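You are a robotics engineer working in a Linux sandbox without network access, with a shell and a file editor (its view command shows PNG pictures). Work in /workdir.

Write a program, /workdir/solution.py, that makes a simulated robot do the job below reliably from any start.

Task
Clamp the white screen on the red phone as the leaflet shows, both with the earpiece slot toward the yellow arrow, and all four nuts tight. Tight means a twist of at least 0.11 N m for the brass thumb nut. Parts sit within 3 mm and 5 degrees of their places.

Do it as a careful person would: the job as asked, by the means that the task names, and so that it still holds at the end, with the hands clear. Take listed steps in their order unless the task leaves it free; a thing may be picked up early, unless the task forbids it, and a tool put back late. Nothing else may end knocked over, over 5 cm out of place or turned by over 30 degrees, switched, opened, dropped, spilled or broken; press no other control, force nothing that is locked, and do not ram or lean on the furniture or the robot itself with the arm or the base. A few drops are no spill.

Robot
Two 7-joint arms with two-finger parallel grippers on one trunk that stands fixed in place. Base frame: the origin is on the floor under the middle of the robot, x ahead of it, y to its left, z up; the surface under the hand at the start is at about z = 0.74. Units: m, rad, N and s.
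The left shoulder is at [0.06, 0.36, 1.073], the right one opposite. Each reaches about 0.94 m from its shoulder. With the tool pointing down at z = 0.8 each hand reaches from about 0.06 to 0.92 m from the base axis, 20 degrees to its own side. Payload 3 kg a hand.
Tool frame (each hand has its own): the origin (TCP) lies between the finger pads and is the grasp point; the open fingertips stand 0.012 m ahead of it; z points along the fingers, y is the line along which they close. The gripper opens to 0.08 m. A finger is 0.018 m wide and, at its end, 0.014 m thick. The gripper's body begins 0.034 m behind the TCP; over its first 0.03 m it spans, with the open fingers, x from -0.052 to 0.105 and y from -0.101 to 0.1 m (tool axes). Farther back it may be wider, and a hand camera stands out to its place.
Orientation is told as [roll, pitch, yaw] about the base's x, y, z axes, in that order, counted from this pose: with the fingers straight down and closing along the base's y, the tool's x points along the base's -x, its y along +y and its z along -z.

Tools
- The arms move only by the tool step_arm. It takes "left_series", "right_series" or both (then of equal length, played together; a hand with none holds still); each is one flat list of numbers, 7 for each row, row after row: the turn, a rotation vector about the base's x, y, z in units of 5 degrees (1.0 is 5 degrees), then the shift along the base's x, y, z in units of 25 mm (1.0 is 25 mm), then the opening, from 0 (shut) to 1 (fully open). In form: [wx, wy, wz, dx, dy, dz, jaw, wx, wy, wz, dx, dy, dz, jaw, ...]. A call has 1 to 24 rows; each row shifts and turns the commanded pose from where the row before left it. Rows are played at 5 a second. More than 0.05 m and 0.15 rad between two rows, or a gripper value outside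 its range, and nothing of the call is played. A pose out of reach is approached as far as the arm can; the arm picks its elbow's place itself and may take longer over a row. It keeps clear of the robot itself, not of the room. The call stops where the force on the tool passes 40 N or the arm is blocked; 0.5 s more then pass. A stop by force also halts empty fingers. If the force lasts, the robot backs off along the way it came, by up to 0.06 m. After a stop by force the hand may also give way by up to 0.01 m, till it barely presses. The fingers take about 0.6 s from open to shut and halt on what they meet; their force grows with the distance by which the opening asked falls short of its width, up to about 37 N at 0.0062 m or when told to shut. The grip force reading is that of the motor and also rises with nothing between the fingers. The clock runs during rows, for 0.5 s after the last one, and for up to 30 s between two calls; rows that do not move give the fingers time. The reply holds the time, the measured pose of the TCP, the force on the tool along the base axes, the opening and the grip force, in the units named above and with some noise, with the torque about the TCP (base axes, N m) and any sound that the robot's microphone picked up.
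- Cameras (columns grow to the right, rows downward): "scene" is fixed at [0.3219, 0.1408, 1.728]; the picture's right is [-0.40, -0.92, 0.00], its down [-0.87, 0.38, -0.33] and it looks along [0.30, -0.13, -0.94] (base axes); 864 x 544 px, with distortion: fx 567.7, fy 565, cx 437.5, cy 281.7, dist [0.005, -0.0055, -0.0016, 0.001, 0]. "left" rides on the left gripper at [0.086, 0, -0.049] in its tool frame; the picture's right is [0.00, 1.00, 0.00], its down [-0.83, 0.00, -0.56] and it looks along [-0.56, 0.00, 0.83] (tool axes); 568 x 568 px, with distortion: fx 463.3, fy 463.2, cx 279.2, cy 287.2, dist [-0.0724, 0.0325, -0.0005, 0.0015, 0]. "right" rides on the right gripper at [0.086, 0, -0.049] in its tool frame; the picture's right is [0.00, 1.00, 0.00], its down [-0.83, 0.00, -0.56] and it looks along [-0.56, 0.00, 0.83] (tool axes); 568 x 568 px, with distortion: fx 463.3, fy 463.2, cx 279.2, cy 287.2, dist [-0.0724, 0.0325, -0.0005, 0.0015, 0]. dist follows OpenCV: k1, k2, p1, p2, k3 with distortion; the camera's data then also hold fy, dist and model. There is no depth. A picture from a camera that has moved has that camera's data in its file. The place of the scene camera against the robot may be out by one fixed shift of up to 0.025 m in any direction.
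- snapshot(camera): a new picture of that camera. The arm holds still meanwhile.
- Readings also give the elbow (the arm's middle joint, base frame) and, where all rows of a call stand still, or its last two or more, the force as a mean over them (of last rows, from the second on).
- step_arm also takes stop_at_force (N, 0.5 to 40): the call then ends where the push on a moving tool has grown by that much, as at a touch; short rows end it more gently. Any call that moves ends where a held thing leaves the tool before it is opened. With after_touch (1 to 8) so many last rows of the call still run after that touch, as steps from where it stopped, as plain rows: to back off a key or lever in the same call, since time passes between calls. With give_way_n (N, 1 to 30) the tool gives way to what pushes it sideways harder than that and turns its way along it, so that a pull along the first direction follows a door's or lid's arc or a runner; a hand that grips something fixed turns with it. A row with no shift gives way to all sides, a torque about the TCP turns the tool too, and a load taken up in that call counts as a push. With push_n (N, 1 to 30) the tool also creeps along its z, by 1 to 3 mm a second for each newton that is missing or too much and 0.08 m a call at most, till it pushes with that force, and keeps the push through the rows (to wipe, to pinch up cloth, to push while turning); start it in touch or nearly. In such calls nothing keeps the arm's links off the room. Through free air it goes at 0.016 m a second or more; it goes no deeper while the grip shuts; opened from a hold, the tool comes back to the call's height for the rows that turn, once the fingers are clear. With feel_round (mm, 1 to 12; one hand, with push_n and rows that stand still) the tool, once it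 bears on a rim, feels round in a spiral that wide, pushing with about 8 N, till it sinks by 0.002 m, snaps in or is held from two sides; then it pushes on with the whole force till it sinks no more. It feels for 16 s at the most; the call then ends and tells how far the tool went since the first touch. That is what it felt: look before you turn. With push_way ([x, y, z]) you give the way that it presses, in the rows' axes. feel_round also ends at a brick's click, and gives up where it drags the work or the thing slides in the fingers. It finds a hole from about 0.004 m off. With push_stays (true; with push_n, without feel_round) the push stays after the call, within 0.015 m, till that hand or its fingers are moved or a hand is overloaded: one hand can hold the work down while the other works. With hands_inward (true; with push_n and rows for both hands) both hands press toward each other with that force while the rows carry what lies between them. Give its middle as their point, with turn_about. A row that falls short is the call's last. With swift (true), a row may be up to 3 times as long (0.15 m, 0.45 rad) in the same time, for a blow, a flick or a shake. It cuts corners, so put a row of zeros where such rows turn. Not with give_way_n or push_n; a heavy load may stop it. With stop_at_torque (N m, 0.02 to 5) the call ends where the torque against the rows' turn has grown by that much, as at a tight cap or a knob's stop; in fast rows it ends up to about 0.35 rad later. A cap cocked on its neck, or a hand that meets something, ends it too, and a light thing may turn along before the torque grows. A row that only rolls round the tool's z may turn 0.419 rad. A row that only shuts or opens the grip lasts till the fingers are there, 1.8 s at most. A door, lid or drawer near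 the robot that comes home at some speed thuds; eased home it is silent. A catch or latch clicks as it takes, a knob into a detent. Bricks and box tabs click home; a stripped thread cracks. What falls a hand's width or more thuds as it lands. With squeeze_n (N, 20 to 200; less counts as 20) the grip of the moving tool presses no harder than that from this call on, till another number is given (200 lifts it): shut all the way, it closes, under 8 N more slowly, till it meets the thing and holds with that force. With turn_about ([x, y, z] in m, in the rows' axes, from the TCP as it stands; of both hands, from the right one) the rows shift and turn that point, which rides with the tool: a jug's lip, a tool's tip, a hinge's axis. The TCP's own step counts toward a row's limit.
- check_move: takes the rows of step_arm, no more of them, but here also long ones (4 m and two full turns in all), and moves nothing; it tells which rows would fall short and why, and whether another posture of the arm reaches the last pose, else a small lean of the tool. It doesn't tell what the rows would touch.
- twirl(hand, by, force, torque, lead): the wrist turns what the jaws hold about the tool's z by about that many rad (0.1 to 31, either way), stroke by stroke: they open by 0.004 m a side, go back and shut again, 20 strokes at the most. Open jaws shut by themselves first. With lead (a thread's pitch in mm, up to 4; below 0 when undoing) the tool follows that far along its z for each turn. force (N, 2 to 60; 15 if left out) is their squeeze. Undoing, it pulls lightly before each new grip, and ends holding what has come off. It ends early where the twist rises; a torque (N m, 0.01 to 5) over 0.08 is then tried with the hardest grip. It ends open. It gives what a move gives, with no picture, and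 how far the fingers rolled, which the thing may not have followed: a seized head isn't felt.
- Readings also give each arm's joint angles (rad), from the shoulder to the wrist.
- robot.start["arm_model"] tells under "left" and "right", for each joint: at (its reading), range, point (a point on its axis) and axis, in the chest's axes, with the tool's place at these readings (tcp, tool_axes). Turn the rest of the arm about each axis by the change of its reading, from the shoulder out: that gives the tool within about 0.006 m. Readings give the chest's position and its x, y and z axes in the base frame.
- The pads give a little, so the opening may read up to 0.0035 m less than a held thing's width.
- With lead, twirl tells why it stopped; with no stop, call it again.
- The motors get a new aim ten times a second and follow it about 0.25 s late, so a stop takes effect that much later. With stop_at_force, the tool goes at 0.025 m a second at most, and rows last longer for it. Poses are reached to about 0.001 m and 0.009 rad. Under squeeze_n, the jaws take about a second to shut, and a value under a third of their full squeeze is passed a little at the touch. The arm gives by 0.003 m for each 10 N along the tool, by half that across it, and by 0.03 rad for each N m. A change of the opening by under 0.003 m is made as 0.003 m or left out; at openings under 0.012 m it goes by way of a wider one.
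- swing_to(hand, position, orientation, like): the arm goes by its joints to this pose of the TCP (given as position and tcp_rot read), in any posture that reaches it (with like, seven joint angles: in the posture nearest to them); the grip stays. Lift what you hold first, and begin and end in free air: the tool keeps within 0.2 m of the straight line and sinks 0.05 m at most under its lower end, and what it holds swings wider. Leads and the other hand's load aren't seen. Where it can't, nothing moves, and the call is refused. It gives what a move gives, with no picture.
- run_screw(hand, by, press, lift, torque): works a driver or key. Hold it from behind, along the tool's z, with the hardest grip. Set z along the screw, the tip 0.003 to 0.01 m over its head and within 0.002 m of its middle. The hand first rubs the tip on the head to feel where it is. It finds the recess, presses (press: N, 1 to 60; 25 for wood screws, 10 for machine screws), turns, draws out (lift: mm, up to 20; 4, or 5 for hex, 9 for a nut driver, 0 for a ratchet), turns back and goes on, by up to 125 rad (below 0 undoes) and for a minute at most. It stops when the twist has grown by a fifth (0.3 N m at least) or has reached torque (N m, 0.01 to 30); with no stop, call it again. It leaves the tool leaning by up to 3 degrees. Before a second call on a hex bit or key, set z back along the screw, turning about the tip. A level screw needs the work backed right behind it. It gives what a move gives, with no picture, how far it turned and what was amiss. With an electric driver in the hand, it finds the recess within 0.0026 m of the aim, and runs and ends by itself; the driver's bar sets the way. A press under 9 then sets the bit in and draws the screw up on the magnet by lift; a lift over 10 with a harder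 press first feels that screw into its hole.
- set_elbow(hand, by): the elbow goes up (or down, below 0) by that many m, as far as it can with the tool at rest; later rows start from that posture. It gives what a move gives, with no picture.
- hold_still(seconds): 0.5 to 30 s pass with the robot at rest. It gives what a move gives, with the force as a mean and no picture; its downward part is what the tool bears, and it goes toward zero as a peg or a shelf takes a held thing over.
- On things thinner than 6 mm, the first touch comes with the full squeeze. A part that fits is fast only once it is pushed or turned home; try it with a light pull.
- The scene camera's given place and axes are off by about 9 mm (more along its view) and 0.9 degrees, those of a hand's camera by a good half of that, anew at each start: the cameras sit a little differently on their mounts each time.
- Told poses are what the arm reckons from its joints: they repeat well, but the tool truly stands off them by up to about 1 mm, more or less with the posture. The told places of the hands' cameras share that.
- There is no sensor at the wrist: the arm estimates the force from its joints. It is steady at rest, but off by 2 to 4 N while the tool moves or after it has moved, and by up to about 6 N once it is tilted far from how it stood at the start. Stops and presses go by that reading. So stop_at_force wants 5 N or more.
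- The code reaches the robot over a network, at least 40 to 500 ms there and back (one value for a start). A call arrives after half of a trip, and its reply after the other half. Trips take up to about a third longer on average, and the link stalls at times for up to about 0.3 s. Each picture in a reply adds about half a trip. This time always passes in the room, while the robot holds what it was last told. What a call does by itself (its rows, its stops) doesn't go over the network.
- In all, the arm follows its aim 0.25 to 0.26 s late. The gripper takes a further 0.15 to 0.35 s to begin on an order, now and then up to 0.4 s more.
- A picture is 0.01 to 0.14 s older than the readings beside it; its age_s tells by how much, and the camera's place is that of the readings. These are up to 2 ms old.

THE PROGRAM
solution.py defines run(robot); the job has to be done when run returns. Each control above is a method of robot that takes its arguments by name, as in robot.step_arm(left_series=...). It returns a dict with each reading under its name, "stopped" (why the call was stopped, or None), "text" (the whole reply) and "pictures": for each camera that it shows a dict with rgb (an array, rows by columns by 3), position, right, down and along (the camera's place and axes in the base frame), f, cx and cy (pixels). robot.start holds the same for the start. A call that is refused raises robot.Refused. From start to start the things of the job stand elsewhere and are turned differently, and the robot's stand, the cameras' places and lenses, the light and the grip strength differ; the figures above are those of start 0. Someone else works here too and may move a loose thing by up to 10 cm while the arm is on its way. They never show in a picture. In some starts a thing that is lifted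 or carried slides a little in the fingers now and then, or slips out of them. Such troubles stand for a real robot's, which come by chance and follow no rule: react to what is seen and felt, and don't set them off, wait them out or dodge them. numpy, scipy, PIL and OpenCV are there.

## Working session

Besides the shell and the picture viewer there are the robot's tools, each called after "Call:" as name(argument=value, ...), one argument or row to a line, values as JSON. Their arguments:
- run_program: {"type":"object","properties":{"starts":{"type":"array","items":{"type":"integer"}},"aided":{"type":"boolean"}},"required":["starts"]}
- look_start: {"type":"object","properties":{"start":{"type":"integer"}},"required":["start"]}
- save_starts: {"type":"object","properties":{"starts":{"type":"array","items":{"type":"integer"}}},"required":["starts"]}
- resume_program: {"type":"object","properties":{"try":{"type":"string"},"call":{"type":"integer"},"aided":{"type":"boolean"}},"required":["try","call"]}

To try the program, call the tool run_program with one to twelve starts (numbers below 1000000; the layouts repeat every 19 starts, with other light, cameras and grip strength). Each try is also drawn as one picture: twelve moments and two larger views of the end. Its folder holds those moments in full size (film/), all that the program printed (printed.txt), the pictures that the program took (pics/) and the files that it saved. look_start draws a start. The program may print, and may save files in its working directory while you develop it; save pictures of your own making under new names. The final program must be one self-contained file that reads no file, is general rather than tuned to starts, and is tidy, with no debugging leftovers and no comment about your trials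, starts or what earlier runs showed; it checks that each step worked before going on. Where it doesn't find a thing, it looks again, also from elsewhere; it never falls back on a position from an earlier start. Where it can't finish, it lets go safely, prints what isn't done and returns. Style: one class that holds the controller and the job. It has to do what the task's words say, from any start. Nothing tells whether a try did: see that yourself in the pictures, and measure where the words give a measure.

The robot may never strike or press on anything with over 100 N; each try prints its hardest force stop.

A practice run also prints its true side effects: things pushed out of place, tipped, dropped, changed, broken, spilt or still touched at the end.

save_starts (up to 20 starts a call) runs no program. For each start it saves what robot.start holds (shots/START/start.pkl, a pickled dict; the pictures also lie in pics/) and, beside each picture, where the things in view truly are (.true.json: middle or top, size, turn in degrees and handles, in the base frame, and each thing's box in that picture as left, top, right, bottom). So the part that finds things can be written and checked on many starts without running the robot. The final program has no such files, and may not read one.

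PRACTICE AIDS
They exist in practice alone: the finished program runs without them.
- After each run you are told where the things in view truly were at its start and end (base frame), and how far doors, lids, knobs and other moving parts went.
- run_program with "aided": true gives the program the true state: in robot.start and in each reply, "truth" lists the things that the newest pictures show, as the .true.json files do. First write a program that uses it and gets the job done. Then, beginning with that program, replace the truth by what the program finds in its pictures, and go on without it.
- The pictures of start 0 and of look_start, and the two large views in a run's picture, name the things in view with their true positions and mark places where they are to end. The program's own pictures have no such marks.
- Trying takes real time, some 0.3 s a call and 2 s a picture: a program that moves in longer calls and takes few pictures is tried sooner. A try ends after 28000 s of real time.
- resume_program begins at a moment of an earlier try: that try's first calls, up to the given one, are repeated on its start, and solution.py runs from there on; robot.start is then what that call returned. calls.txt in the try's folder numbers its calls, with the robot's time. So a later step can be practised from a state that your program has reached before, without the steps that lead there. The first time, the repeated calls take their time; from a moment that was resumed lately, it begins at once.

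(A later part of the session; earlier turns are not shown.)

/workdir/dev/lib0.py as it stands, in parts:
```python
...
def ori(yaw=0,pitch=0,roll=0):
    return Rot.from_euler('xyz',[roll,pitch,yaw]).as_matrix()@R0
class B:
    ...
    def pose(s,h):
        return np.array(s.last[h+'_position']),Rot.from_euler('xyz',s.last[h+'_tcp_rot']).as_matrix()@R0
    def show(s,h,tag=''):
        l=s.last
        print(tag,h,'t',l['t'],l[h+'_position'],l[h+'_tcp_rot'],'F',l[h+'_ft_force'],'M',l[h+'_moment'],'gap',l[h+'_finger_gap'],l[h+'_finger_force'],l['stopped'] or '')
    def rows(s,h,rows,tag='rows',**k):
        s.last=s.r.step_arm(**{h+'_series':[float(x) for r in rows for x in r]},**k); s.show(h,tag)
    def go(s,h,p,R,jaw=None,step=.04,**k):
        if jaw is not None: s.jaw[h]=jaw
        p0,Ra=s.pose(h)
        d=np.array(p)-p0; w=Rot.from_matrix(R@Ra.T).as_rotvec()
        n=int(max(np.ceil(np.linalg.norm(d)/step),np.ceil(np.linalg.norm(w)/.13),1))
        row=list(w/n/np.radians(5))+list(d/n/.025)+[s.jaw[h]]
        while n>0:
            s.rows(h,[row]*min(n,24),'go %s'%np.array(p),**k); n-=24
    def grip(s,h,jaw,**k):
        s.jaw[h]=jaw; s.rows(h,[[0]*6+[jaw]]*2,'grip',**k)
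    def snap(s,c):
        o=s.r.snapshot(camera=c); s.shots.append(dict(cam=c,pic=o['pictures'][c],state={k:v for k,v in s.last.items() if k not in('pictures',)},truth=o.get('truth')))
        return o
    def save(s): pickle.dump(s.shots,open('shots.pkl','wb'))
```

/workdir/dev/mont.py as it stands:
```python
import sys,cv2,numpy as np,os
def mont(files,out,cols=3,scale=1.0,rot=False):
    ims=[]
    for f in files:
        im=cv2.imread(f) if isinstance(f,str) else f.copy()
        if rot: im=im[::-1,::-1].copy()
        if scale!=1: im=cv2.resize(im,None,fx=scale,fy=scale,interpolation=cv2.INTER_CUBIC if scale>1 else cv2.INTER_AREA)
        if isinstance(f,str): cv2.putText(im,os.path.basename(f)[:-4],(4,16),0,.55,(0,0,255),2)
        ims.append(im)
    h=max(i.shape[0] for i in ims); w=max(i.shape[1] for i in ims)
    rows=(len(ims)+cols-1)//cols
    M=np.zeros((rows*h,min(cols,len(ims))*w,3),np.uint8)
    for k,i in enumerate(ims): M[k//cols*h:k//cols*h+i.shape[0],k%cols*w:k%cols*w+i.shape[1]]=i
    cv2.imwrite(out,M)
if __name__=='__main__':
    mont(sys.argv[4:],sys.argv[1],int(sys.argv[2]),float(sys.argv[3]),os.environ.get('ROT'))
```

View /workdir/dev/a.png

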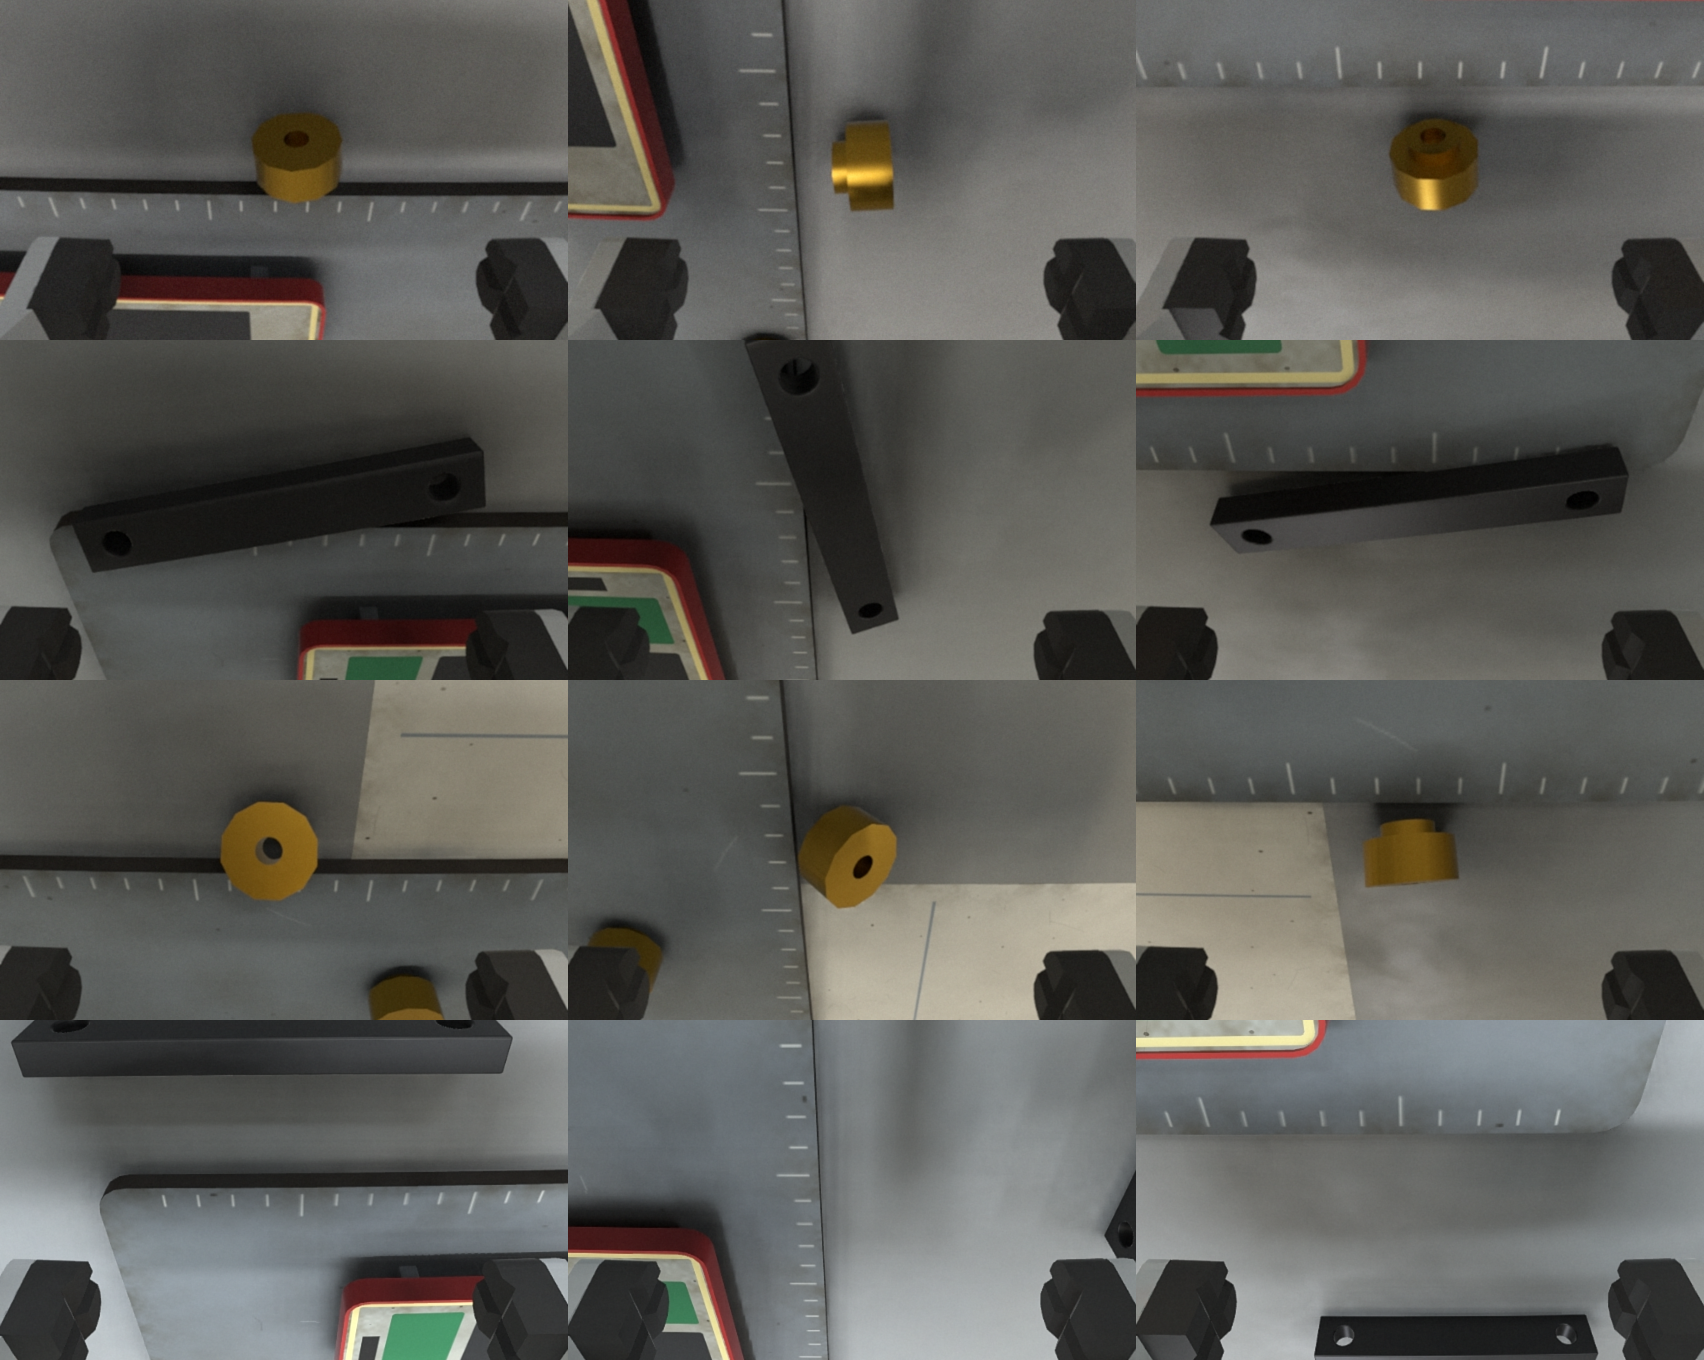

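```bash
cd /workdir; cat >> dev/lib0.py <<'EOF'
def settle(b,h,p,R,tol=.0004,n=5):
    for i in range(n):
        p0,Ra=b.pose(h)
        if np.linalg.norm(p0-p)<tol and np.linalg.norm(Rot.from_matrix(R@Ra.T).as_rotvec())<.008: return
        b.go(h,p,R)
def extra(b):
    return [l for l in b.last['text'].split('\n') if not l.startswith(('left_','right_','chest','t:','left j','right j'))]
EOF
cat > solution.py <<'EOF'
import sys; sys.path.insert(0,'/workdir/dev')
from lib0 import *
def run(robot):
    b=B(robot); V=np.array
    home={'left':[.5,.35,.95],'right':[.5,-.35,.95]}
    b.go('left',home['left'],ori(-np.pi/2)); b.go('right',home['right'],ori(np.pi/2))
    z=.760
    for h,xy,th in [('left',(.659,.205),.005),('right',(.559,-.205),.008),('left',(.559,.205),.003),('right',(.659,-.205),.005),('left',(.759,.205),.008)]:
        R=ori(-np.pi/2 if h=='left' else np.pi/2)
        b.go(h,[*xy,.82],R,1); b.snap(h)
        b.go(h,[*xy,.7655],R); settle(b,h,V([*xy,.7655]),R,.0007); b.snap(h)
        b.grip(h,0,squeeze_n=20); print(extra(b)); b.snap(h)
        b.go(h,[*xy,.835],R); b.snap(h)
        b.go(h,[.669,0,.835],R); b.snap(h)
        b.go(h,[.669,0,.80],R); settle(b,h,V([.669,0,.80]),R); b.snap(h)
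        b.go(h,[.669,0,z+.008],R,step=.003,stop_at_force=6); print(extra(b)); b.snap(h)
        b.grip(h,.8); b.snap(h)
        b.go(h,[.669,0,.85],R); o=b.snap(h); print([(t['name'],t['centre'],t.get('yaw'),t.get('tilt')) for t in o['truth'] if abs(t['centre'][1])<.01])
        b.go(h,home[h],R,1)
        z+=th
    h='right'
    for xy,yaw,y in [((.761,-.175),0,.036),((.753,-.326),np.radians(52),-.036)]:
        R=ori(yaw)
        b.go(h,[*xy,.82],R,.5); b.snap(h)
        b.go(h,[*xy,.755],R,step=.004,stop_at_force=6); p=b.pose(h)[0]; b.go(h,[*xy,.759],R); b.snap(h)
        b.grip(h,0,squeeze_n=200); b.snap(h)
        b.go(h,[*xy,.835],R); b.snap(h); R=ori(0)
        b.go(h,[.669,y,.835],R); b.snap(h)
        b.go(h,[.669,y,.824],R); settle(b,h,V([.669,y,.824]),R); b.snap(h)
        b.go(h,[.669,y,.798],R,step=.003,stop_at_force=6); print(extra(b)); b.snap(h)
        b.grip(h,.4); b.go(h,[.669,y,.85],R); b.snap(h)
    b.save()
EOF
```

```text
(no output)
```

Call:
run_program(
  starts=[0],
  aided=true,
)

```text
start 0: the program ran to its end; ended at 230 s after 169 calls; force stops 1, the hardest at 40 N; side effects: none; picture: runs/006_start0/film.png
truly, at the start (base frame, m): green rubber pad middle [0.659, 0.205, 0.756], turned -90.0 degrees; red phone body middle [0.559, -0.205, 0.758], turned -90.0 degrees; white phone screen middle [0.559, 0.205, 0.756], turned -90.0 degrees; orange rubber pad middle [0.659, -0.205, 0.756], turned -90.0 degrees; aluminium pressure plate middle [0.759, 0.205, 0.758], turned -90.0 degrees; black clamp bar middle [0.761, -0.175, 0.75], turned -90.0 degrees; black clamp bar middle [0.753, -0.326, 0.75], turned -38.0 degrees; brass thumb nut middle [0.571, 0.083, 0.753], turned 161.0 degrees; brass thumb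 nut middle [0.568, 0.01, 0.753], turned -2.0 degrees; brass thumb nut middle [0.522, -0.012, 0.753], turned 63.0 degrees; brass thumb nut middle [0.763, -0.123, 0.753], turned -165.0 degrees; blue screen clamp middle [0.669, 0.0, 0.777], turned -90.0 degrees; grey work board middle [0.759, 0.0, 0.747], turned -90.0 degrees; leaflet middle [0.918, 0.0, 0.879], turned -90.0 degrees
truly, at the end (base frame, m): green rubber pad middle [0.669, 0.0, 0.762], turned -90.0 degrees; red phone body middle [0.669, 0.0, 0.769], turned -90.0 degrees; orange rubber pad middle [0.669, 0.0, 0.777], turned -90.0 degrees; aluminium pressure plate middle [0.669, 0.001, 0.784], turned -90.0 degrees; black clamp bar middle [0.669, 0.036, 0.792], turned -90.0 degrees; black clamp bar middle [0.67, -0.036, 0.792], turned -90.0 degrees; brass thumb nut middle [0.571, 0.083, 0.753], turned 161.0 degrees; brass thumb nut middle [0.568, 0.01, 0.753], turned -2.0 degrees; brass thumb nut middle [0.522, -0.012, 0.753], turned 63.0 degrees; brass thumb nut middle [0.763, -0.123, 0.753], turned -165.0 degrees; blue screen clamp middle [0.669, 0.0, 0.777], turned -90.0 degrees; grey work board middle [0.759, 0.0, 0.747], turned -90.0 degrees; leaflet middle [0.921, 0.0, 0.879], turned -91.0 degrees
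0.0402 0.1 
go [ 0.753 -0.326  0.755] right t 206.0 [0.753, -0.3263, 0.7584] [-0.002, 0.0, 0.904] F [1.7, 0.3, 1.6] M [-0.12, 0.32, -0.05] gap 0.0402 0.0 stopped in row 17 (right hand): the force on the tool changed by as much as was asked; the commanded pose now lies on the row's line, as far along as the tool got
go [ 0.753 -0.326  0.759] right t 207.2 [0.753, -0.3261, 0.7584] [-0.002, 0.0, 0.904] F [1.7, 0.6, 1.3] M [-0.13, 0.32, -0.05] gap 0.0402 0.1 
grip right t 209.7 [0.7529, -0.3262, 0.7587] [-0.002, 0.0, 0.904] F [1.1, -0.9, 0.8] M [0.05, 0.29, -0.05] gap 0.015 36.8 
go [ 0.753 -0.326  0.835] right t 211.7 [0.7523, -0.3258, 0.8345] [0.003, 0.0, 0.913] F [1.8, -0.2, -0.5] M [0.0, 0.23, -0.07] gap 0.015 36.8 
go [ 0.669 -0.036  0.835] right t 215.2 [0.6693, -0.0357, 0.836] [0.002, -0.001, -0.005] F [0.6, -0.6, 0.6] M [0.13, 0.19, -0.05] gap 0.015 37.4 
go [ 0.669 -0.036  0.824] right t 216.9 [0.6687, -0.037, 0.8237] [0.0, -0.002, 0.002] F [0.6, -0.6, 0.1] M [-0.04, 0.18, 0.07] gap 0.015 37.3 
go [ 0.669 -0.036  0.824] right t 218.0 [0.6697, -0.0356, 0.8237] [-0.002, 0.0, 0.004] F [1.9, 1.2, 1.8] M [-0.18, 0.22, 0.0] gap 0.015 37.0 
go [ 0.669 -0.036  0.824] right t 219.1 [0.669, -0.0353, 0.8248] [0.0, 0.0, -0.005] F [0.6, 0.0, 0.7] M [-0.01, 0.14, -0.08] gap 0.015 37.3 
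go [ 0.669 -0.036  0.824] right t 220.3 [0.6684, -0.0364, 0.8235] [0.0, 0.0, -0.005] F [1.2, -0.7, 1.0] M [0.03, 0.22, -0.02] gap 0.015 37.6 
go [ 0.669 -0.036  0.824] right t 221.5 [0.6694, -0.0367, 0.8242] [0.0, 0.0, 0.003] F [1.5, -0.3, 1.3] M [-0.03, 0.3, -0.04] gap 0.015 37.0 
go [ 0.669 -0.036  0.824] right t 222.7 [0.6692, -0.0354, 0.8241] [0.0, -0.002, 0.003] F [1.4, -0.6, 0.0] M [0.06, 0.29, -0.09] gap 0.015 37.0 
go [ 0.669 -0.036  0.798] right t 226.3 [0.6693, -0.0358, 0.8004] [0.0, -0.002, 0.003] F [0.7, -0.8, 1.4] M [-0.01, 0.1, 0.0] gap 0.015 37.1 stopped in row 9 (right hand): the force on the tool changed by as much as was asked; the commanded pose now lies on the row's line, as far along as the tool got
['stops so far: 1, the hardest at 40 N', "stopped in row 9 (right hand): the force on the tool changed by as much as was asked; the commanded pose now lies on the row's line, as far along as the tool got"]
grip right t 228.4 [0.6693, -0.0358, 0.8005] [0.0, -0.002, 0.003] F [0.6, -0.9, 1.3] M [-0.01, 0.12, 0.0] gap 0.0322 0.1 
go [ 0.669 -0.036  0.85 ] right t 229.7 [0.669, -0.0371, 0.8493] [0.0, 0.007, -0.005] F [1.3, -1.0, 0.9] M [-0.08, 0.23, -0.01] gap 0.0322 0.1
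```

```bash
cd /workdir; grep -nE "stopped|grip|^\[" runs/006_start0/printed.txt | grep -v "^[0-9]*:\[.*stopped in" | cut -c1-215 | sed 's/M \[[^]]*\]//' | head -60; grep -B3 -A3 -m1 "40 N" runs/006_start0/printed.txt | cut -c1-400; python3 - <<'EOF'
import sys,pickle; sys.path.insert(0,'dev')
from mont import mont
S=pickle.load(open('runs/006_start0/shots.pkl','rb'))
mont([S[k]['pic']['rgb'][:,:,::-1] for k in (2,5,14,20,23,26,39,41,47,50,51,52)],'dev/a.png',4,.75)
EOF
```

```text
5:grip left t 14.6 [0.6589, 0.205, 0.766] [0.002, -0.002, -1.569] F [0.6, -1.0, 0.3]  gap 0.0571 17.4 
6:[]
15:go [0.669 0.    0.768] left t 28.9 [0.6695, -0.0004, 0.7924] [0.0, 0.002, -1.567] F [1.0, 0.7, 0.1]  gap 0.0571 17.8 stopped in row 4 (left hand): the force on the tool changed by as much as
17:grip left t 31.0 [0.6695, -0.0004, 0.7925] [0.0, 0.002, -1.567] F [0.9, 0.7, 0.6]  gap 0.0642 0.0 
19:[('green rubber pad', [0.669, 0.0, 0.762], -90.0, 0), ('blue screen clamp', [0.669, 0.0, 0.777], -90.0, 0), ('grey work board', [0.759, 0.0, 0.747], -90.0, 0), ('leaflet', [0.918, 0.0, 0.879], -90.0, 0)]
26:grip right t 47.2 [0.5592, -0.2051, 0.7657] [-0.005, 0.0, 1.569] F [2.1, -0.6, 0.1]  gap 0.0578 19.8 
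27:[]
34:go [0.669 0.    0.773] right t 60.4 [0.6692, -0.0004, 0.7772] [0.0, -0.002, 1.573] F [-0.1, -0.5, 3.0]  gap 0.0578 19.8 stopped in row 9 (right hand): the force on the tool changed by as much 
36:grip right t 62.9 [0.6692, -0.0004, 0.7771] [0.0, -0.002, 1.573] F [0.0, 0.1, 2.0]  gap 0.0638 0.1 
38:[('green rubber pad', [0.669, 0.0, 0.762], -90.0, 0), ('red phone body', [0.669, 0.0, 0.769], -90.0, 0), ('blue screen clamp', [0.669, 0.0, 0.777], -90.0, 0), ('grey work board', [0.759, 0.0, 0.747], -90.0, 0), (
43:grip left t 77.5 [0.5593, 0.2049, 0.7655] [0.0, -0.002, -1.571] F [0.5, -1.0, -1.4]  gap 0.0538 18.3 
44:[]
51:go [0.669 0.    0.781] left t 92.0 [0.6694, 0.0004, 0.785] [0.0, -0.002, -1.569] F [-0.6, -0.4, 1.0]  gap 0.0538 17.3 stopped in row 7 (left hand): the force on the tool changed by as much as 
53:grip left t 94.2 [0.6694, 0.0003, 0.7849] [0.004, 0.007, -1.569] F [-1.0, -1.3, 1.1]  gap 0.0637 0.0 
55:[('green rubber pad', [0.669, 0.0, 0.762], -90.0, 0), ('red phone body', [0.669, 0.0, 0.769], -90.0, 0), ('white phone screen', [0.67, 0.001, 0.774], -90.0, 0), ('blue screen clamp', [0.669, 0.0, 0.777], -90.0, 0
59:grip right t 109.3 [0.6589, -0.2043, 0.7658] [0.003, 0.0, 1.572] F [1.9, -0.6, 1.5]  gap 0.0571 17.5 
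60:[]
68:go [0.669 0.    0.784] right t 122.9 [0.6693, 0.0, 0.7874] [0.003, -0.004, 1.569] F [1.9, -0.7, 1.6]  gap 0.0571 17.7 stopped in row 6 (right hand): the force on the tool changed by as much a
70:grip right t 125.0 [0.6693, 0.0, 0.7874] [0.002, -0.004, 1.569] F [2.1, -0.8, 1.3]  gap 0.0642 0.1 
72:[('green rubber pad', [0.669, 0.0, 0.762], -90.0, 0), ('red phone body', [0.669, 0.0, 0.769], -90.0, 0), ('white phone screen', [0.67, 0.001, 0.774], -90.0, 0), ('orange rubber pad', [0.669, 0.0, 0.778], -90.0, 0
75:go [0.759  0.205  0.7655] left t 136.2 [0.7596, 0.2054, 0.7741] [0.007, 0.005, -1.571] F [0.1, -0.8, -0.2]  gap 0.0797 0.0 stopped in row 2 (left hand): the force on the tool passed its limit
81:grip left t 145.0 [0.7589, 0.2046, 0.7657] [0.002, -0.002, -1.576] F [-12.4, 1.0, 22.1]  gap 0.0578 19.6 
82:['stops so far: 1, the hardest at 40 N']
89:['stops so far: 1, the hardest at 40 N']
90:grip left t 160.4 [0.6692, -0.0009, 0.7914] [0.002, 0.0, -1.574] F [0.1, -1.5, 0.4]  gap 0.0638 0.0 
92:[('green rubber pad', [0.669, 0.0, 0.762], -90.0, 0), ('red phone body', [0.669, 0.0, 0.769], -90.0, 0), ('white phone screen', [0.669, 0.001, 0.774], -90.0, 1), ('orange rubber pad', [0.668, 0.0, 0.778], -90.0, 
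95:go [ 0.761 -0.175  0.755] right t 174.8 [0.7608, -0.1755, 0.7584] [0.002, -0.002, 0.002] F [1.0, -0.8, 1.1]  gap 0.04 0.2 stopped in row 17 (right hand): the force on the tool changed by as m
97:grip right t 178.1 [0.761, -0.1757, 0.7593] [0.002, -0.003, 0.002] F [0.4, -1.2, 1.6]  gap 0.015 36.9 
107:['stops so far: 1, the hardest at 40 N']
108:grip right t 196.1 [0.6687, 0.0362, 0.801] [0.002, -0.005, 0.0] F [0.8, -1.5, 0.9]  gap 0.0322 0.1 
111:go [ 0.753 -0.326  0.755] right t 206.0 [0.753, -0.3263, 0.7584] [-0.002, 0.0, 0.904] F [1.7, 0.3, 1.6]  gap 0.0402 0.0 stopped in row 17 (right hand): the force on the tool changed by as m
113:grip right t 209.7 [0.7529, -0.3262, 0.7587] [-0.002, 0.0, 0.904] F [1.1, -0.9, 0.8]  gap 0.015 36.8 
122:go [ 0.669 -0.036  0.798] right t 226.3 [0.6693, -0.0358, 0.8004] [0.0, -0.002, 0.003] F [0.7, -0.8, 1.4]  gap 0.015 37.1 stopped in row 9 (right hand): the force on the tool changed by as muc
124:grip right t 228.4 [0.6693, -0.0358, 0.8005] [0.0, -0.002, 0.003] F [0.6, -0.9, 1.3]  gap 0.0322 0.1 
[('green rubber pad', [0.669, 0.0, 0.762], -90.0, 0), ('red phone body', [0.669, 0.0, 0.769], -90.0, 0), ('white phone screen', [0.67, 0.001, 0.774], -90.0, 0), ('orange rubber pad', [0.669, 0.0, 0.778], -90.0, 0), ('blue screen clamp', [0.669, 0.0, 0.777], -90.0, 0), ('grey work board', [0.759, 0.0, 0.747], -90.0, 0), ('leaflet', [0.918, 0.0, 0.879], -90.0, 0)]
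go [ 0.5  -0.35  0.95] right t 130.5 [0.4991, -0.3501, 0.9512] [-0.005, -0.004, 1.571] F [1.4, -0.3, 0.1] M [0.14, 0.23, -0.1] gap 0.08 0.0 
go [0.759 0.205 0.82 ] left t 134.0 [0.7577, 0.2063, 0.8205] [-0.002, -0.003, -1.571] F [-1.4, -0.9, 0.4] M [0.05, -0.15, 0.03] gap 0.0797 0.1 
go [0.759  0.205  0.7655] left t 136.2 [0.7596, 0.2054, 0.7741] [0.007, 0.005, -1.571] F [0.1, -0.8, -0.2] M [0.11, 0.03, -0.07] gap 0.0797 0.0 stopped in row 2 (left hand): the force on the tool passed its limit at 40 N (the readings are from after the stop); the commanded pose is now the measured one
go [0.759  0.205  0.7655] left t 137.3 [0.7591, 0.2046, 0.7691] [0.023, -0.002, -1.567] F [-4.5, 0.5, 7.1] M [-0.04, -0.76, 0.0] gap 0.0797 0.1 
go [0.759  0.205  0.7655] left t 138.4 [0.7599, 0.2049, 0.7685] [0.022, -0.004, -1.572] F [-6.6, 0.2, 10.9] M [-0.2, -1.36, 0.1] gap 0.0797 0.1 
go [0.759  0.205  0.7655] left t 139.5 [0.76, 0.205, 0.7685] [0.014, 0.003, -1.571] F [-8.9, -0.5, 12.7] M [-0.21, -1.74, -0.01] gap 0.0797 0.0 
```

View /workdir/dev/a.png

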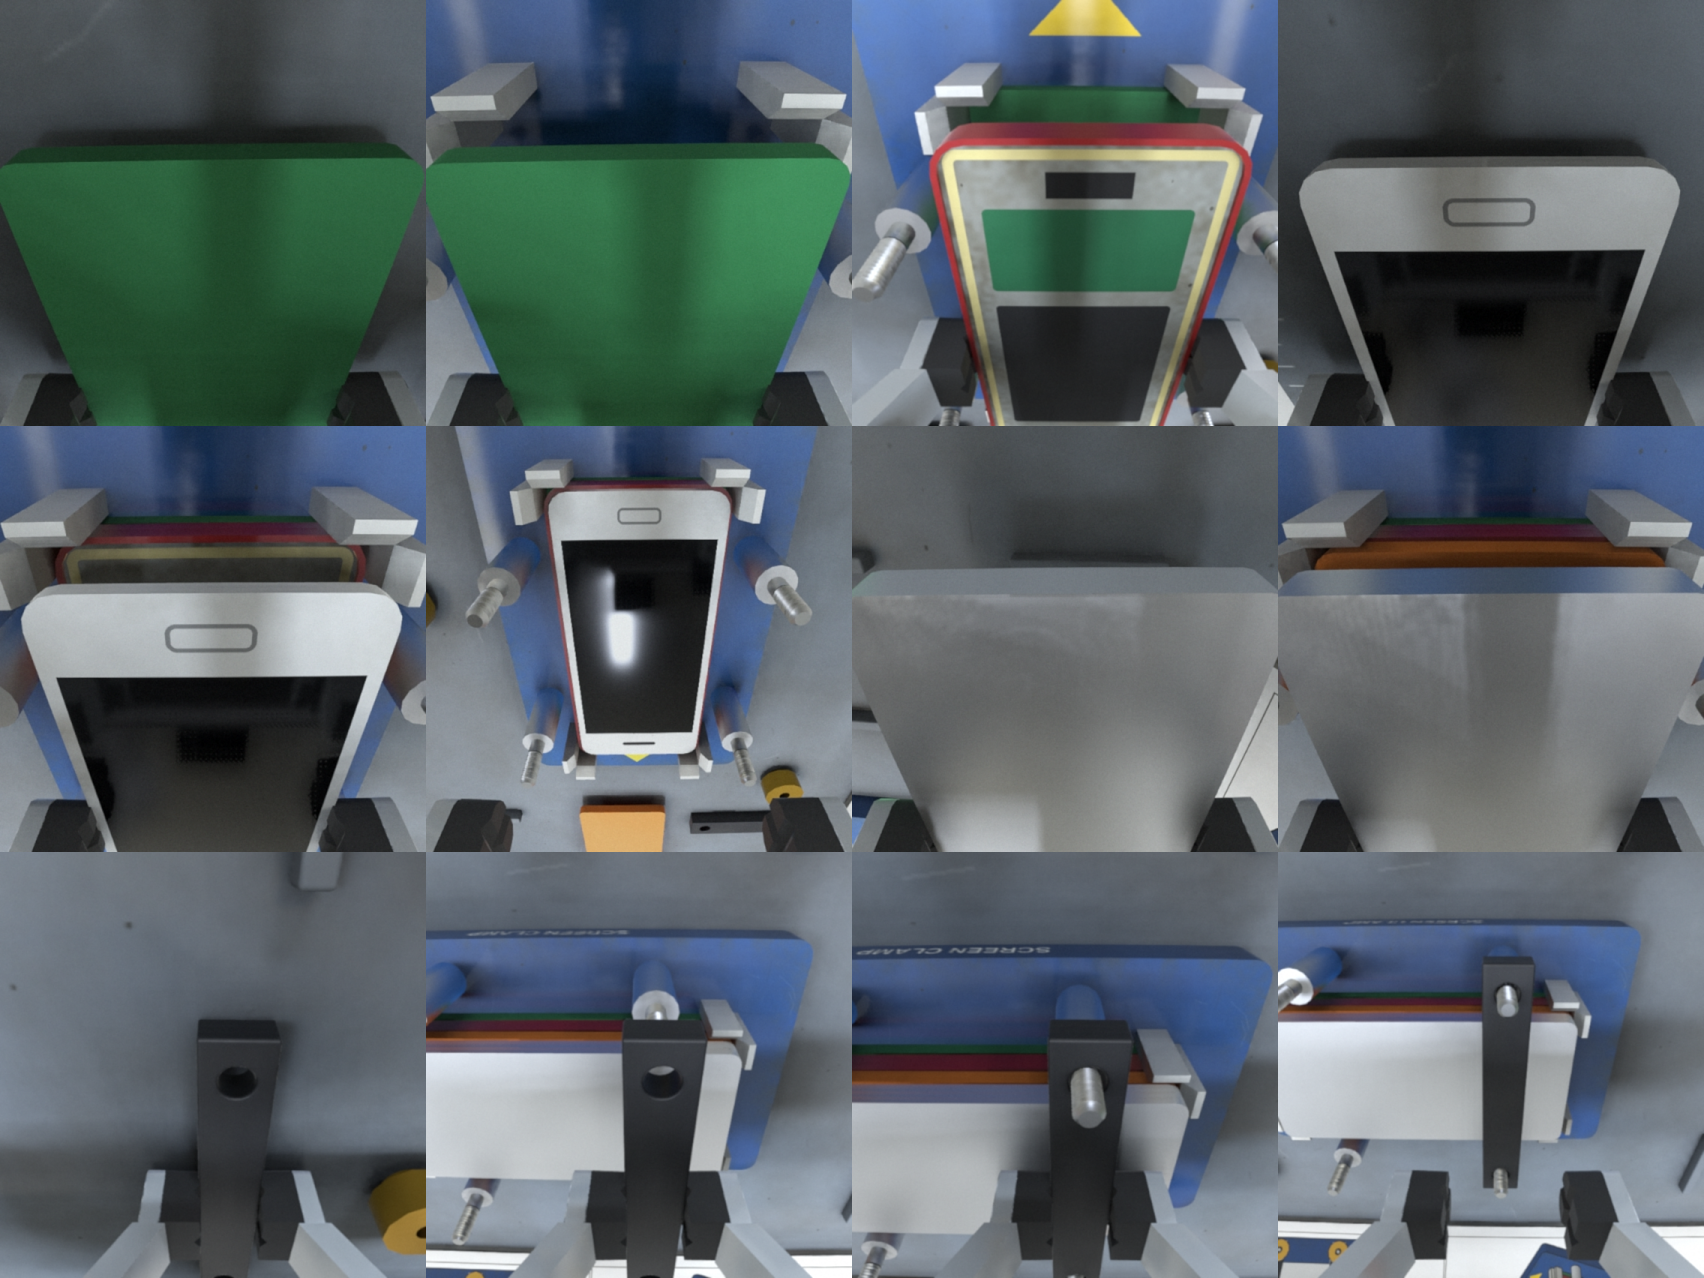

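```bash
cd /workdir; cat > solution.py <<'EOF'
import sys; sys.path.insert(0,'/workdir/dev')
from lib0 import *
def run(robot):
    b=B(robot); V=np.array
    h='right'; R=ori(0)
    def ex(tag):
        b.show(h,tag); print('    ',extra(b))
    for xy,st,off,mode in [((.568,.010),(.627,-.036),(0,0),0),((.522,-.012),(.627,.036),(.0015,0),0),((.571,.083),(.711,.036),(0,.002),1)]:
        b.go(h,[*xy,.85],R,.5)
        b.go(h,[*xy,.7635],R); b.snap(h)
        b.grip(h,0,squeeze_n=200); b.snap(h)
        b.go(h,[*xy,.85],R)
        p=V([*st,0])+V([*off,0])
        b.go(h,p+[0,0,.85],R); b.snap(h)
        b.go(h,p+[0,0,.829],R); settle(b,h,p+[0,0,.829],R,.0006,3); b.snap(h)
        b.go(h,p+[0,0,.818],R,step=.002,stop_at_force=5); b.snap(h)
        if mode==1:
            b.rows(h,[[0]*7]*3,push_n=6,feel_round=3); ex('feel'); b.snap(h)
        else:
            b.rows(h,[[0]*7]*3,push_n=5); ex('push'); b.snap(h)
        for i in range(5):
            b.last=robot.twirl(hand=h,by=25,force=15,torque=.16,lead=.8); ex('twirl'); o=b.snap(h)
            print([(t['centre'],t.get('yaw'),t.get('tilt')) for t in o['truth'] if 'nut' in t['name'] and t['centre'][2]>.77])
            if 'twist' in b.last['text'] and i>0 and 'no stop' not in b.last['text']: break
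        b.go(h,b.pose(h)[0]*[1,1,0]+[0,0,.85],b.pose(h)[1],.5); b.snap(h)
    b.save()
EOF
```

```text
(no output)
```

Call:
resume_program(
  try="006_start0",
  call=169,
  aided=true,
)

```text
start 0: the program ran to its end; ended at 664 s after 77 calls; force stops 1, the hardest at 40 N; side effects: none; picture: runs/007_start0/film.png
truly, at the start (base frame, m): green rubber pad middle [0.659, 0.205, 0.756], turned -90.0 degrees; red phone body middle [0.559, -0.205, 0.758], turned -90.0 degrees; white phone screen middle [0.559, 0.205, 0.756], turned -90.0 degrees; orange rubber pad middle [0.659, -0.205, 0.756], turned -90.0 degrees; aluminium pressure plate middle [0.759, 0.205, 0.758], turned -90.0 degrees; black clamp bar middle [0.761, -0.175, 0.75], turned -90.0 degrees; black clamp bar middle [0.753, -0.326, 0.75], turned -38.0 degrees; brass thumb nut middle [0.571, 0.083, 0.753], turned 161.0 degrees; brass thumb nut middle [0.568, 0.01, 0.753], turned -2.0 degrees; brass thumb nut middle [0.522, -0.012, 0.753], turned 63.0 degrees; brass thumb nut middle [0.763, -0.123, 0.753], turned -165.0 degrees; blue screen clamp middle [0.669, 0.0, 0.777], turned -90.0 degrees; grey work board middle [0.759, 0.0, 0.747], turned -90.0 degrees; leaflet middle [0.918, 0.0, 0.879], turned -90.0 degrees
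truly, at the end (base frame, m): green rubber pad middle [0.669, 0.0, 0.762], turned -90.0 degrees; white phone screen middle [0.669, 0.0, 0.773], turned -90.0 degrees; orange rubber pad middle [0.669, 0.0, 0.777], turned -90.0 degrees; aluminium pressure plate middle [0.67, 0.0, 0.784], turned -90.0 degrees; black clamp bar middle [0.669, 0.036, 0.792], turned -90.0 degrees; black clamp bar middle [0.67, -0.036, 0.792], turned -90.0 degrees; brass thumb nut middle [0.711, 0.036, 0.804], turned 146.0 degrees; brass thumb nut middle [0.592, -0.006, 0.753], turned -9.0 degrees; blue screen clamp middle [0.669, 0.0, 0.777], turned -90.0 degrees; grey work board middle [0.759, 0.0, 0.747], turned -90.0 degrees; leaflet middle [0.921, 0.0, 0.879], turned -91.0 degrees
9, 0.004] F [1.5, -1.1, -0.3] M [0.07, 0.2, 0.07] gap 0.0216 36.8 
go [0.711 0.038 0.829] right t 487.3 [0.7115, 0.0381, 0.8283] [-0.001, 0.004, 0.002] F [0.9, -0.1, -0.1] M [0.0, 0.15, -0.06] gap 0.0216 37.1 
go [0.711 0.038 0.829] right t 488.4 [0.7104, 0.0375, 0.8297] [-0.002, 0.002, -0.007] F [-0.3, 0.9, 0.5] M [-0.04, -0.06, -0.12] gap 0.0216 36.9 
go [0.711 0.038 0.818] right t 490.9 [0.7112, 0.0384, 0.8252] [0.007, -0.002, 0.004] F [1.6, 0.0, 1.2] M [0.11, 0.09, -0.03] gap 0.0216 37.9 stopped in row 5 (right hand): the force on the tool changed by as much as was asked; the commanded pose now lies on the row's line, as far along as the tool got
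rows right t 498.9 [0.711, 0.0357, 0.8202] [-0.002, 0.0, 0.003] F [0.9, -1.5, 2.3] M [0.26, 0.0, 0.04] gap 0.0216 37.2 stopped in row 3 (right hand): it sank and bears again, or is held from two sides; the commanded pose is now the measured one
feel right t 498.9 [0.711, 0.0357, 0.8202] [-0.002, 0.0, 0.003] F [0.9, -1.5, 2.3] M [0.26, 0.0, 0.04] gap 0.0216 37.2 stopped in row 3 (right hand): it sank and bears again, or is held from two sides; the commanded pose is now the measured one
     ['the right tool went since the first touch: [-0.0005, -0.0022, -0.005]', 'stops so far: 1, the hardest at 40 N', 'stopped in row 3 (right hand): it sank and bears again, or is held from two sides; the commanded pose is now the measured one']
twirl right t 560.9 [0.7109, 0.0358, 0.8175] [-0.002, 0.007, -1.401] F [0.1, -0.7, 0.4] M [0.08, -0.03, -0.2] gap 0.0347 0.0 
     ['stops so far: 1, the hardest at 40 N', 'fingers rolled: 17.104', 'strokes: 6']
[([0.711, 0.036, 0.808], -103.0, 0), ([0.627, -0.036, 0.804], -7.0, 0)]
twirl right t 624.0 [0.7109, 0.0362, 0.815] [0.014, 0.009, -1.412] F [1.1, 0.1, 0.7] M [-0.01, 0.16, 0.0] gap 0.0349 0.0 
     ['stops so far: 1, the hardest at 40 N', 'fingers rolled: 15.708', 'strokes: 6']
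[([0.711, 0.036, 0.805], 77.0, 0), ([0.627, -0.036, 0.804], -7.0, 0)]
twirl right t 661.4 [0.7106, 0.0355, 0.8138] [-0.004, -0.012, 0.569] F [1.8, -1.9, 0.6] M [0.21, 0.16, 0.01] gap 0.0349 0.0 the twist at the wrist rose to the torque asked for
     ['stops so far: 1, the hardest at 40 N', 'fingers rolled: 4.8', 'strokes: 4', 'stopped: the twist at the wrist rose to the torque asked for']
[([0.711, 0.036, 0.804], 146.0, 0), ([0.627, -0.036, 0.804], -7.0, 0)]
go [0.7106 0.0355 0.85  ] right t 663.6 [0.7106, 0.0351, 0.8505] [-0.004, -0.012, 0.569] F [1.3, -0.6, 0.0] M [-0.07, 0.12, -0.05] gap 0.0398 0.2
```

```bash
cd /workdir; grep -E "twirl|push|grip|^\[|^     |0.818\]" runs/007_start0/printed.txt | sed 's/stops so far: 1, the hardest at 40 N//; s/; the commanded.*//' | cut -c1-230 | head -48; python3 - <<'EOF'
import sys,pickle; sys.path.insert(0,'dev')
from mont import mont
S=pickle.load(open('runs/007_start0/shots.pkl','rb')); print(len(S))
mont([S[k]['pic']['rgb'][:,:,::-1] for k in (1,2,3,5,6,8,len(S)-8,len(S)-1)],'dev/a.png',4,.75)
EOF
```

```text
grip right t 235.8 [0.5678, 0.0106, 0.7638] [0.002, -0.002, 0.003] F [1.1, -1.9, 1.2] M [0.09, 0.29, -0.13] gap 0.023 37.3 
go [ 0.627 -0.036  0.818] right t 247.2 [0.6266, -0.0361, 0.8205] [0.005, 0.004, -0.002] F [2.3, 0.0, 0.4] M [-0.01, 0.46, 0.0] gap 0.023 36.3 stopped in row 6 (right hand): the force on the tool changed by as much as was asked
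push right t 249.3 [0.6266, -0.0361, 0.8205] [0.005, 0.004, -0.002] F [-0.4, -1.9, 6.7] M [-0.02, 0.5, -0.01] gap 0.023 37.0 
     ['']
twirl right t 313.6 [0.6269, -0.0359, 0.8187] [0.005, 0.007, -1.754] F [-0.2, 0.1, 0.5] M [0.04, -0.08, -0.09] gap 0.0363 0.1 
     ['', 'fingers rolled: 17.453', 'strokes: 7']
[([0.627, -0.036, 0.807], 77.0, 0)]
twirl right t 377.6 [0.627, -0.0361, 0.8171] [0.007, 0.001, -1.762] F [1.7, -0.5, 0.2] M [0.02, 0.25, -0.05] gap 0.0373 0.1 
     ['', 'fingers rolled: 15.708', 'strokes: 6']
[([0.627, -0.036, 0.805], -105.0, 0)]
twirl right t 416.1 [0.6267, -0.0364, 0.8168] [0.0, -0.009, 0.273] F [1.6, -1.8, 0.4] M [0.12, 0.27, -0.1] gap 0.0368 0.1 the twist at the wrist rose to the torque asked for
     ['', 'fingers rolled: 5.166', 'strokes: 4', 'stopped: the twist at the wrist rose to the torque asked for']
[([0.627, -0.036, 0.804], -7.0, 0)]
grip right t 424.3 [0.5221, -0.012, 0.7634] [-0.003, 0.005, -0.002] F [0.6, -0.7, 0.1] M [0.05, 0.19, 0.11] gap 0.0216 36.9 
push right t 435.4 [0.6289, 0.0359, 0.825] [0.0, 0.0, 0.0] F [-0.3, -2.2, 4.5] M [-0.09, 0.22, 0.09] gap 0.0216 37.0 
     ['']
twirl right t 456.9 [0.6286, 0.0352, 0.8219] [0.001, -0.002, 1.569] F [2.5, -1.0, 0.0] M [0.03, 0.31, 0.1] gap 0.0 21.2 the grip shut on nothing
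     ['', 'fingers rolled: 1.571', 'strokes: 2', 'stopped: the grip shut on nothing']
[([0.627, -0.036, 0.804], -7.0, 0)]
twirl right t 459.8 [0.6286, 0.0352, 0.8219] [0.001, -0.002, 1.569] F [2.5, -1.0, 0.1] M [0.03, 0.31, 0.1] gap 0.0 21.5 the jaws are shut, and hold nothing
     ['', 'fingers rolled: 0.0', 'strokes: 0', 'stopped: the jaws are shut, and hold nothing']
[([0.627, -0.036, 0.804], -7.0, 0)]
twirl right t 462.8 [0.6286, 0.0351, 0.8219] [0.001, -0.002, 1.569] F [2.5, -1.0, 0.0] M [0.03, 0.31, 0.1] gap 0.0 21.0 the jaws are shut, and hold nothing
     ['', 'fingers rolled: 0.0', 'strokes: 0', 'stopped: the jaws are shut, and hold nothing']
[([0.627, -0.036, 0.804], -7.0, 0)]
twirl right t 465.8 [0.6286, 0.0352, 0.8219] [0.001, -0.002, 1.569] F [2.5, -1.1, 0.2] M [0.04, 0.31, 0.1] gap 0.0 21.2 the jaws are shut, and hold nothing
     ['', 'fingers rolled: 0.0', 'strokes: 0', 'stopped: the jaws are shut, and hold nothing']
[([0.627, -0.036, 0.804], -7.0, 0)]
twirl right t 468.9 [0.6286, 0.0352, 0.8219] [0.001, -0.002, 1.569] F [2.5, -1.1, 0.2] M [0.04, 0.31, 0.1] gap 0.0 21.1 the jaws are shut, and hold nothing
     ['', 'fingers rolled: 0.0', 'strokes: 0', 'stopped: the jaws are shut, and hold nothing']
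[([0.627, -0.036, 0.804], -7.0, 0)]
grip right t 479.4 [0.5708, 0.0838, 0.7638] [-0.002, 0.0, -0.002] F [1.5, -0.6, 1.3] M [0.11, 0.23, -0.08] gap 0.0216 36.8 
go [0.711 0.038 0.818] right t 490.9 [0.7112, 0.0384, 0.8252] [0.007, -0.002, 0.004] F [1.6, 0.0, 1.2] M [0.11, 0.09, -0.03] gap 0.0216 37.9 stopped in row 5 (right hand): the force on the tool changed by as much as was asked
     ['the right tool went since the first touch: [-0.0005, -0.0022, -0.005]', '', 'stopped in row 3 (right hand): it sank and bears again, or is held from two sides
twirl right t 560.9 [0.7109, 0.0358, 0.8175] [-0.002, 0.007, -1.401] F [0.1, -0.7, 0.4] M [0.08, -0.03, -0.2] gap 0.0347 0.0 
     ['', 'fingers rolled: 17.104', 'strokes: 6']
[([0.711, 0.036, 0.808], -103.0, 0), ([0.627, -0.036, 0.804], -7.0, 0)]
twirl right t 624.0 [0.7109, 0.0362, 0.815] [0.014, 0.009, -1.412] F [1.1, 0.1, 0.7] M [-0.01, 0.16, 0.0] gap 0.0349 0.0 
     ['', 'fingers rolled: 15.708', 'strokes: 6']
[([0.711, 0.036, 0.805], 77.0, 0), ([0.627, -0.036, 0.804], -7.0, 0)]
twirl right t 661.4 [0.7106, 0.0355, 0.8138] [-0.004, -0.012, 0.569] F [1.8, -1.9, 0.6] M [0.21, 0.16, 0.01] gap 0.0349 0.0 the twist at the wrist rose to the torque asked for
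     ['', 'fingers rolled: 4.8', 'strokes: 4', 'stopped: the twist at the wrist rose to the torque asked for']
[([0.711, 0.036, 0.804], 146.0, 0), ([0.627, -0.036, 0.804], -7.0, 0)]
32
```

View /workdir/dev/a.png

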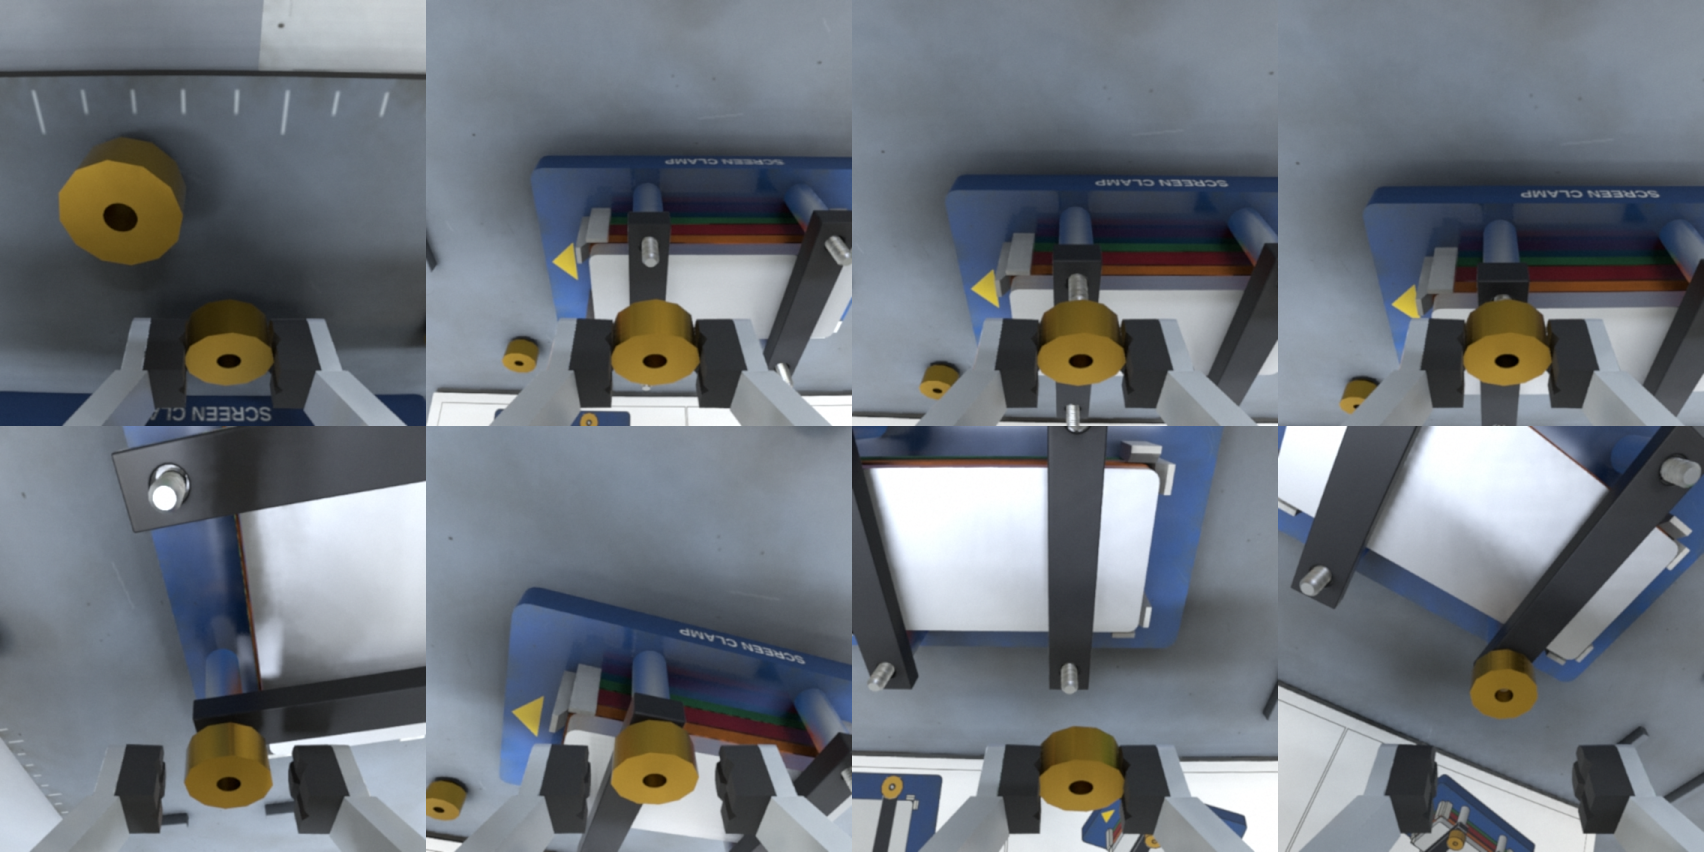

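```bash
cd /workdir; cat > solution.py <<'EOF'
import sys; sys.path.insert(0,'/workdir/dev')
from lib0 import *
def run(robot):
    b=B(robot); V=np.array
    h='right'; R=ori(0)
    def ex(tag):
        b.show(h,tag); print('    ',extra(b)); o=b.snap(h)
        print('   ',[(t['centre'],t.get('yaw'),t.get('tilt')) for t in o['truth'] if ('nut' in t['name'] or 'clamp' in t['name']) and t['centre'][2]>.77])
    b.go(h,[.711,.036,.85],ori(1.0),.5)
    b.go(h,[.711,.036,.8135],ori(1.0),.5)
    for tq in (.16,.16,.2,.2,.25,.3):
        b.last=robot.twirl(hand=h,by=3,force=15,torque=tq,lead=1); ex('twirl %s'%tq)
    b.go(h,[.711,.036,.85],ori(1.0),.5)
    b.go(h,[.627,-.036,.85],ori(1.5),.5)
    b.go(h,[.627,-.036,.8135],ori(1.5),.5)
    b.grip(h,0)
    for i in range(22):
        b.rows(h,[[0,0,-.5,0,0,0,0]]+[[0]*7]*2); 
        if i%3==0: ex('')
    b.grip(h,.5); ex('')
EOF
```

```text
(no output)
```

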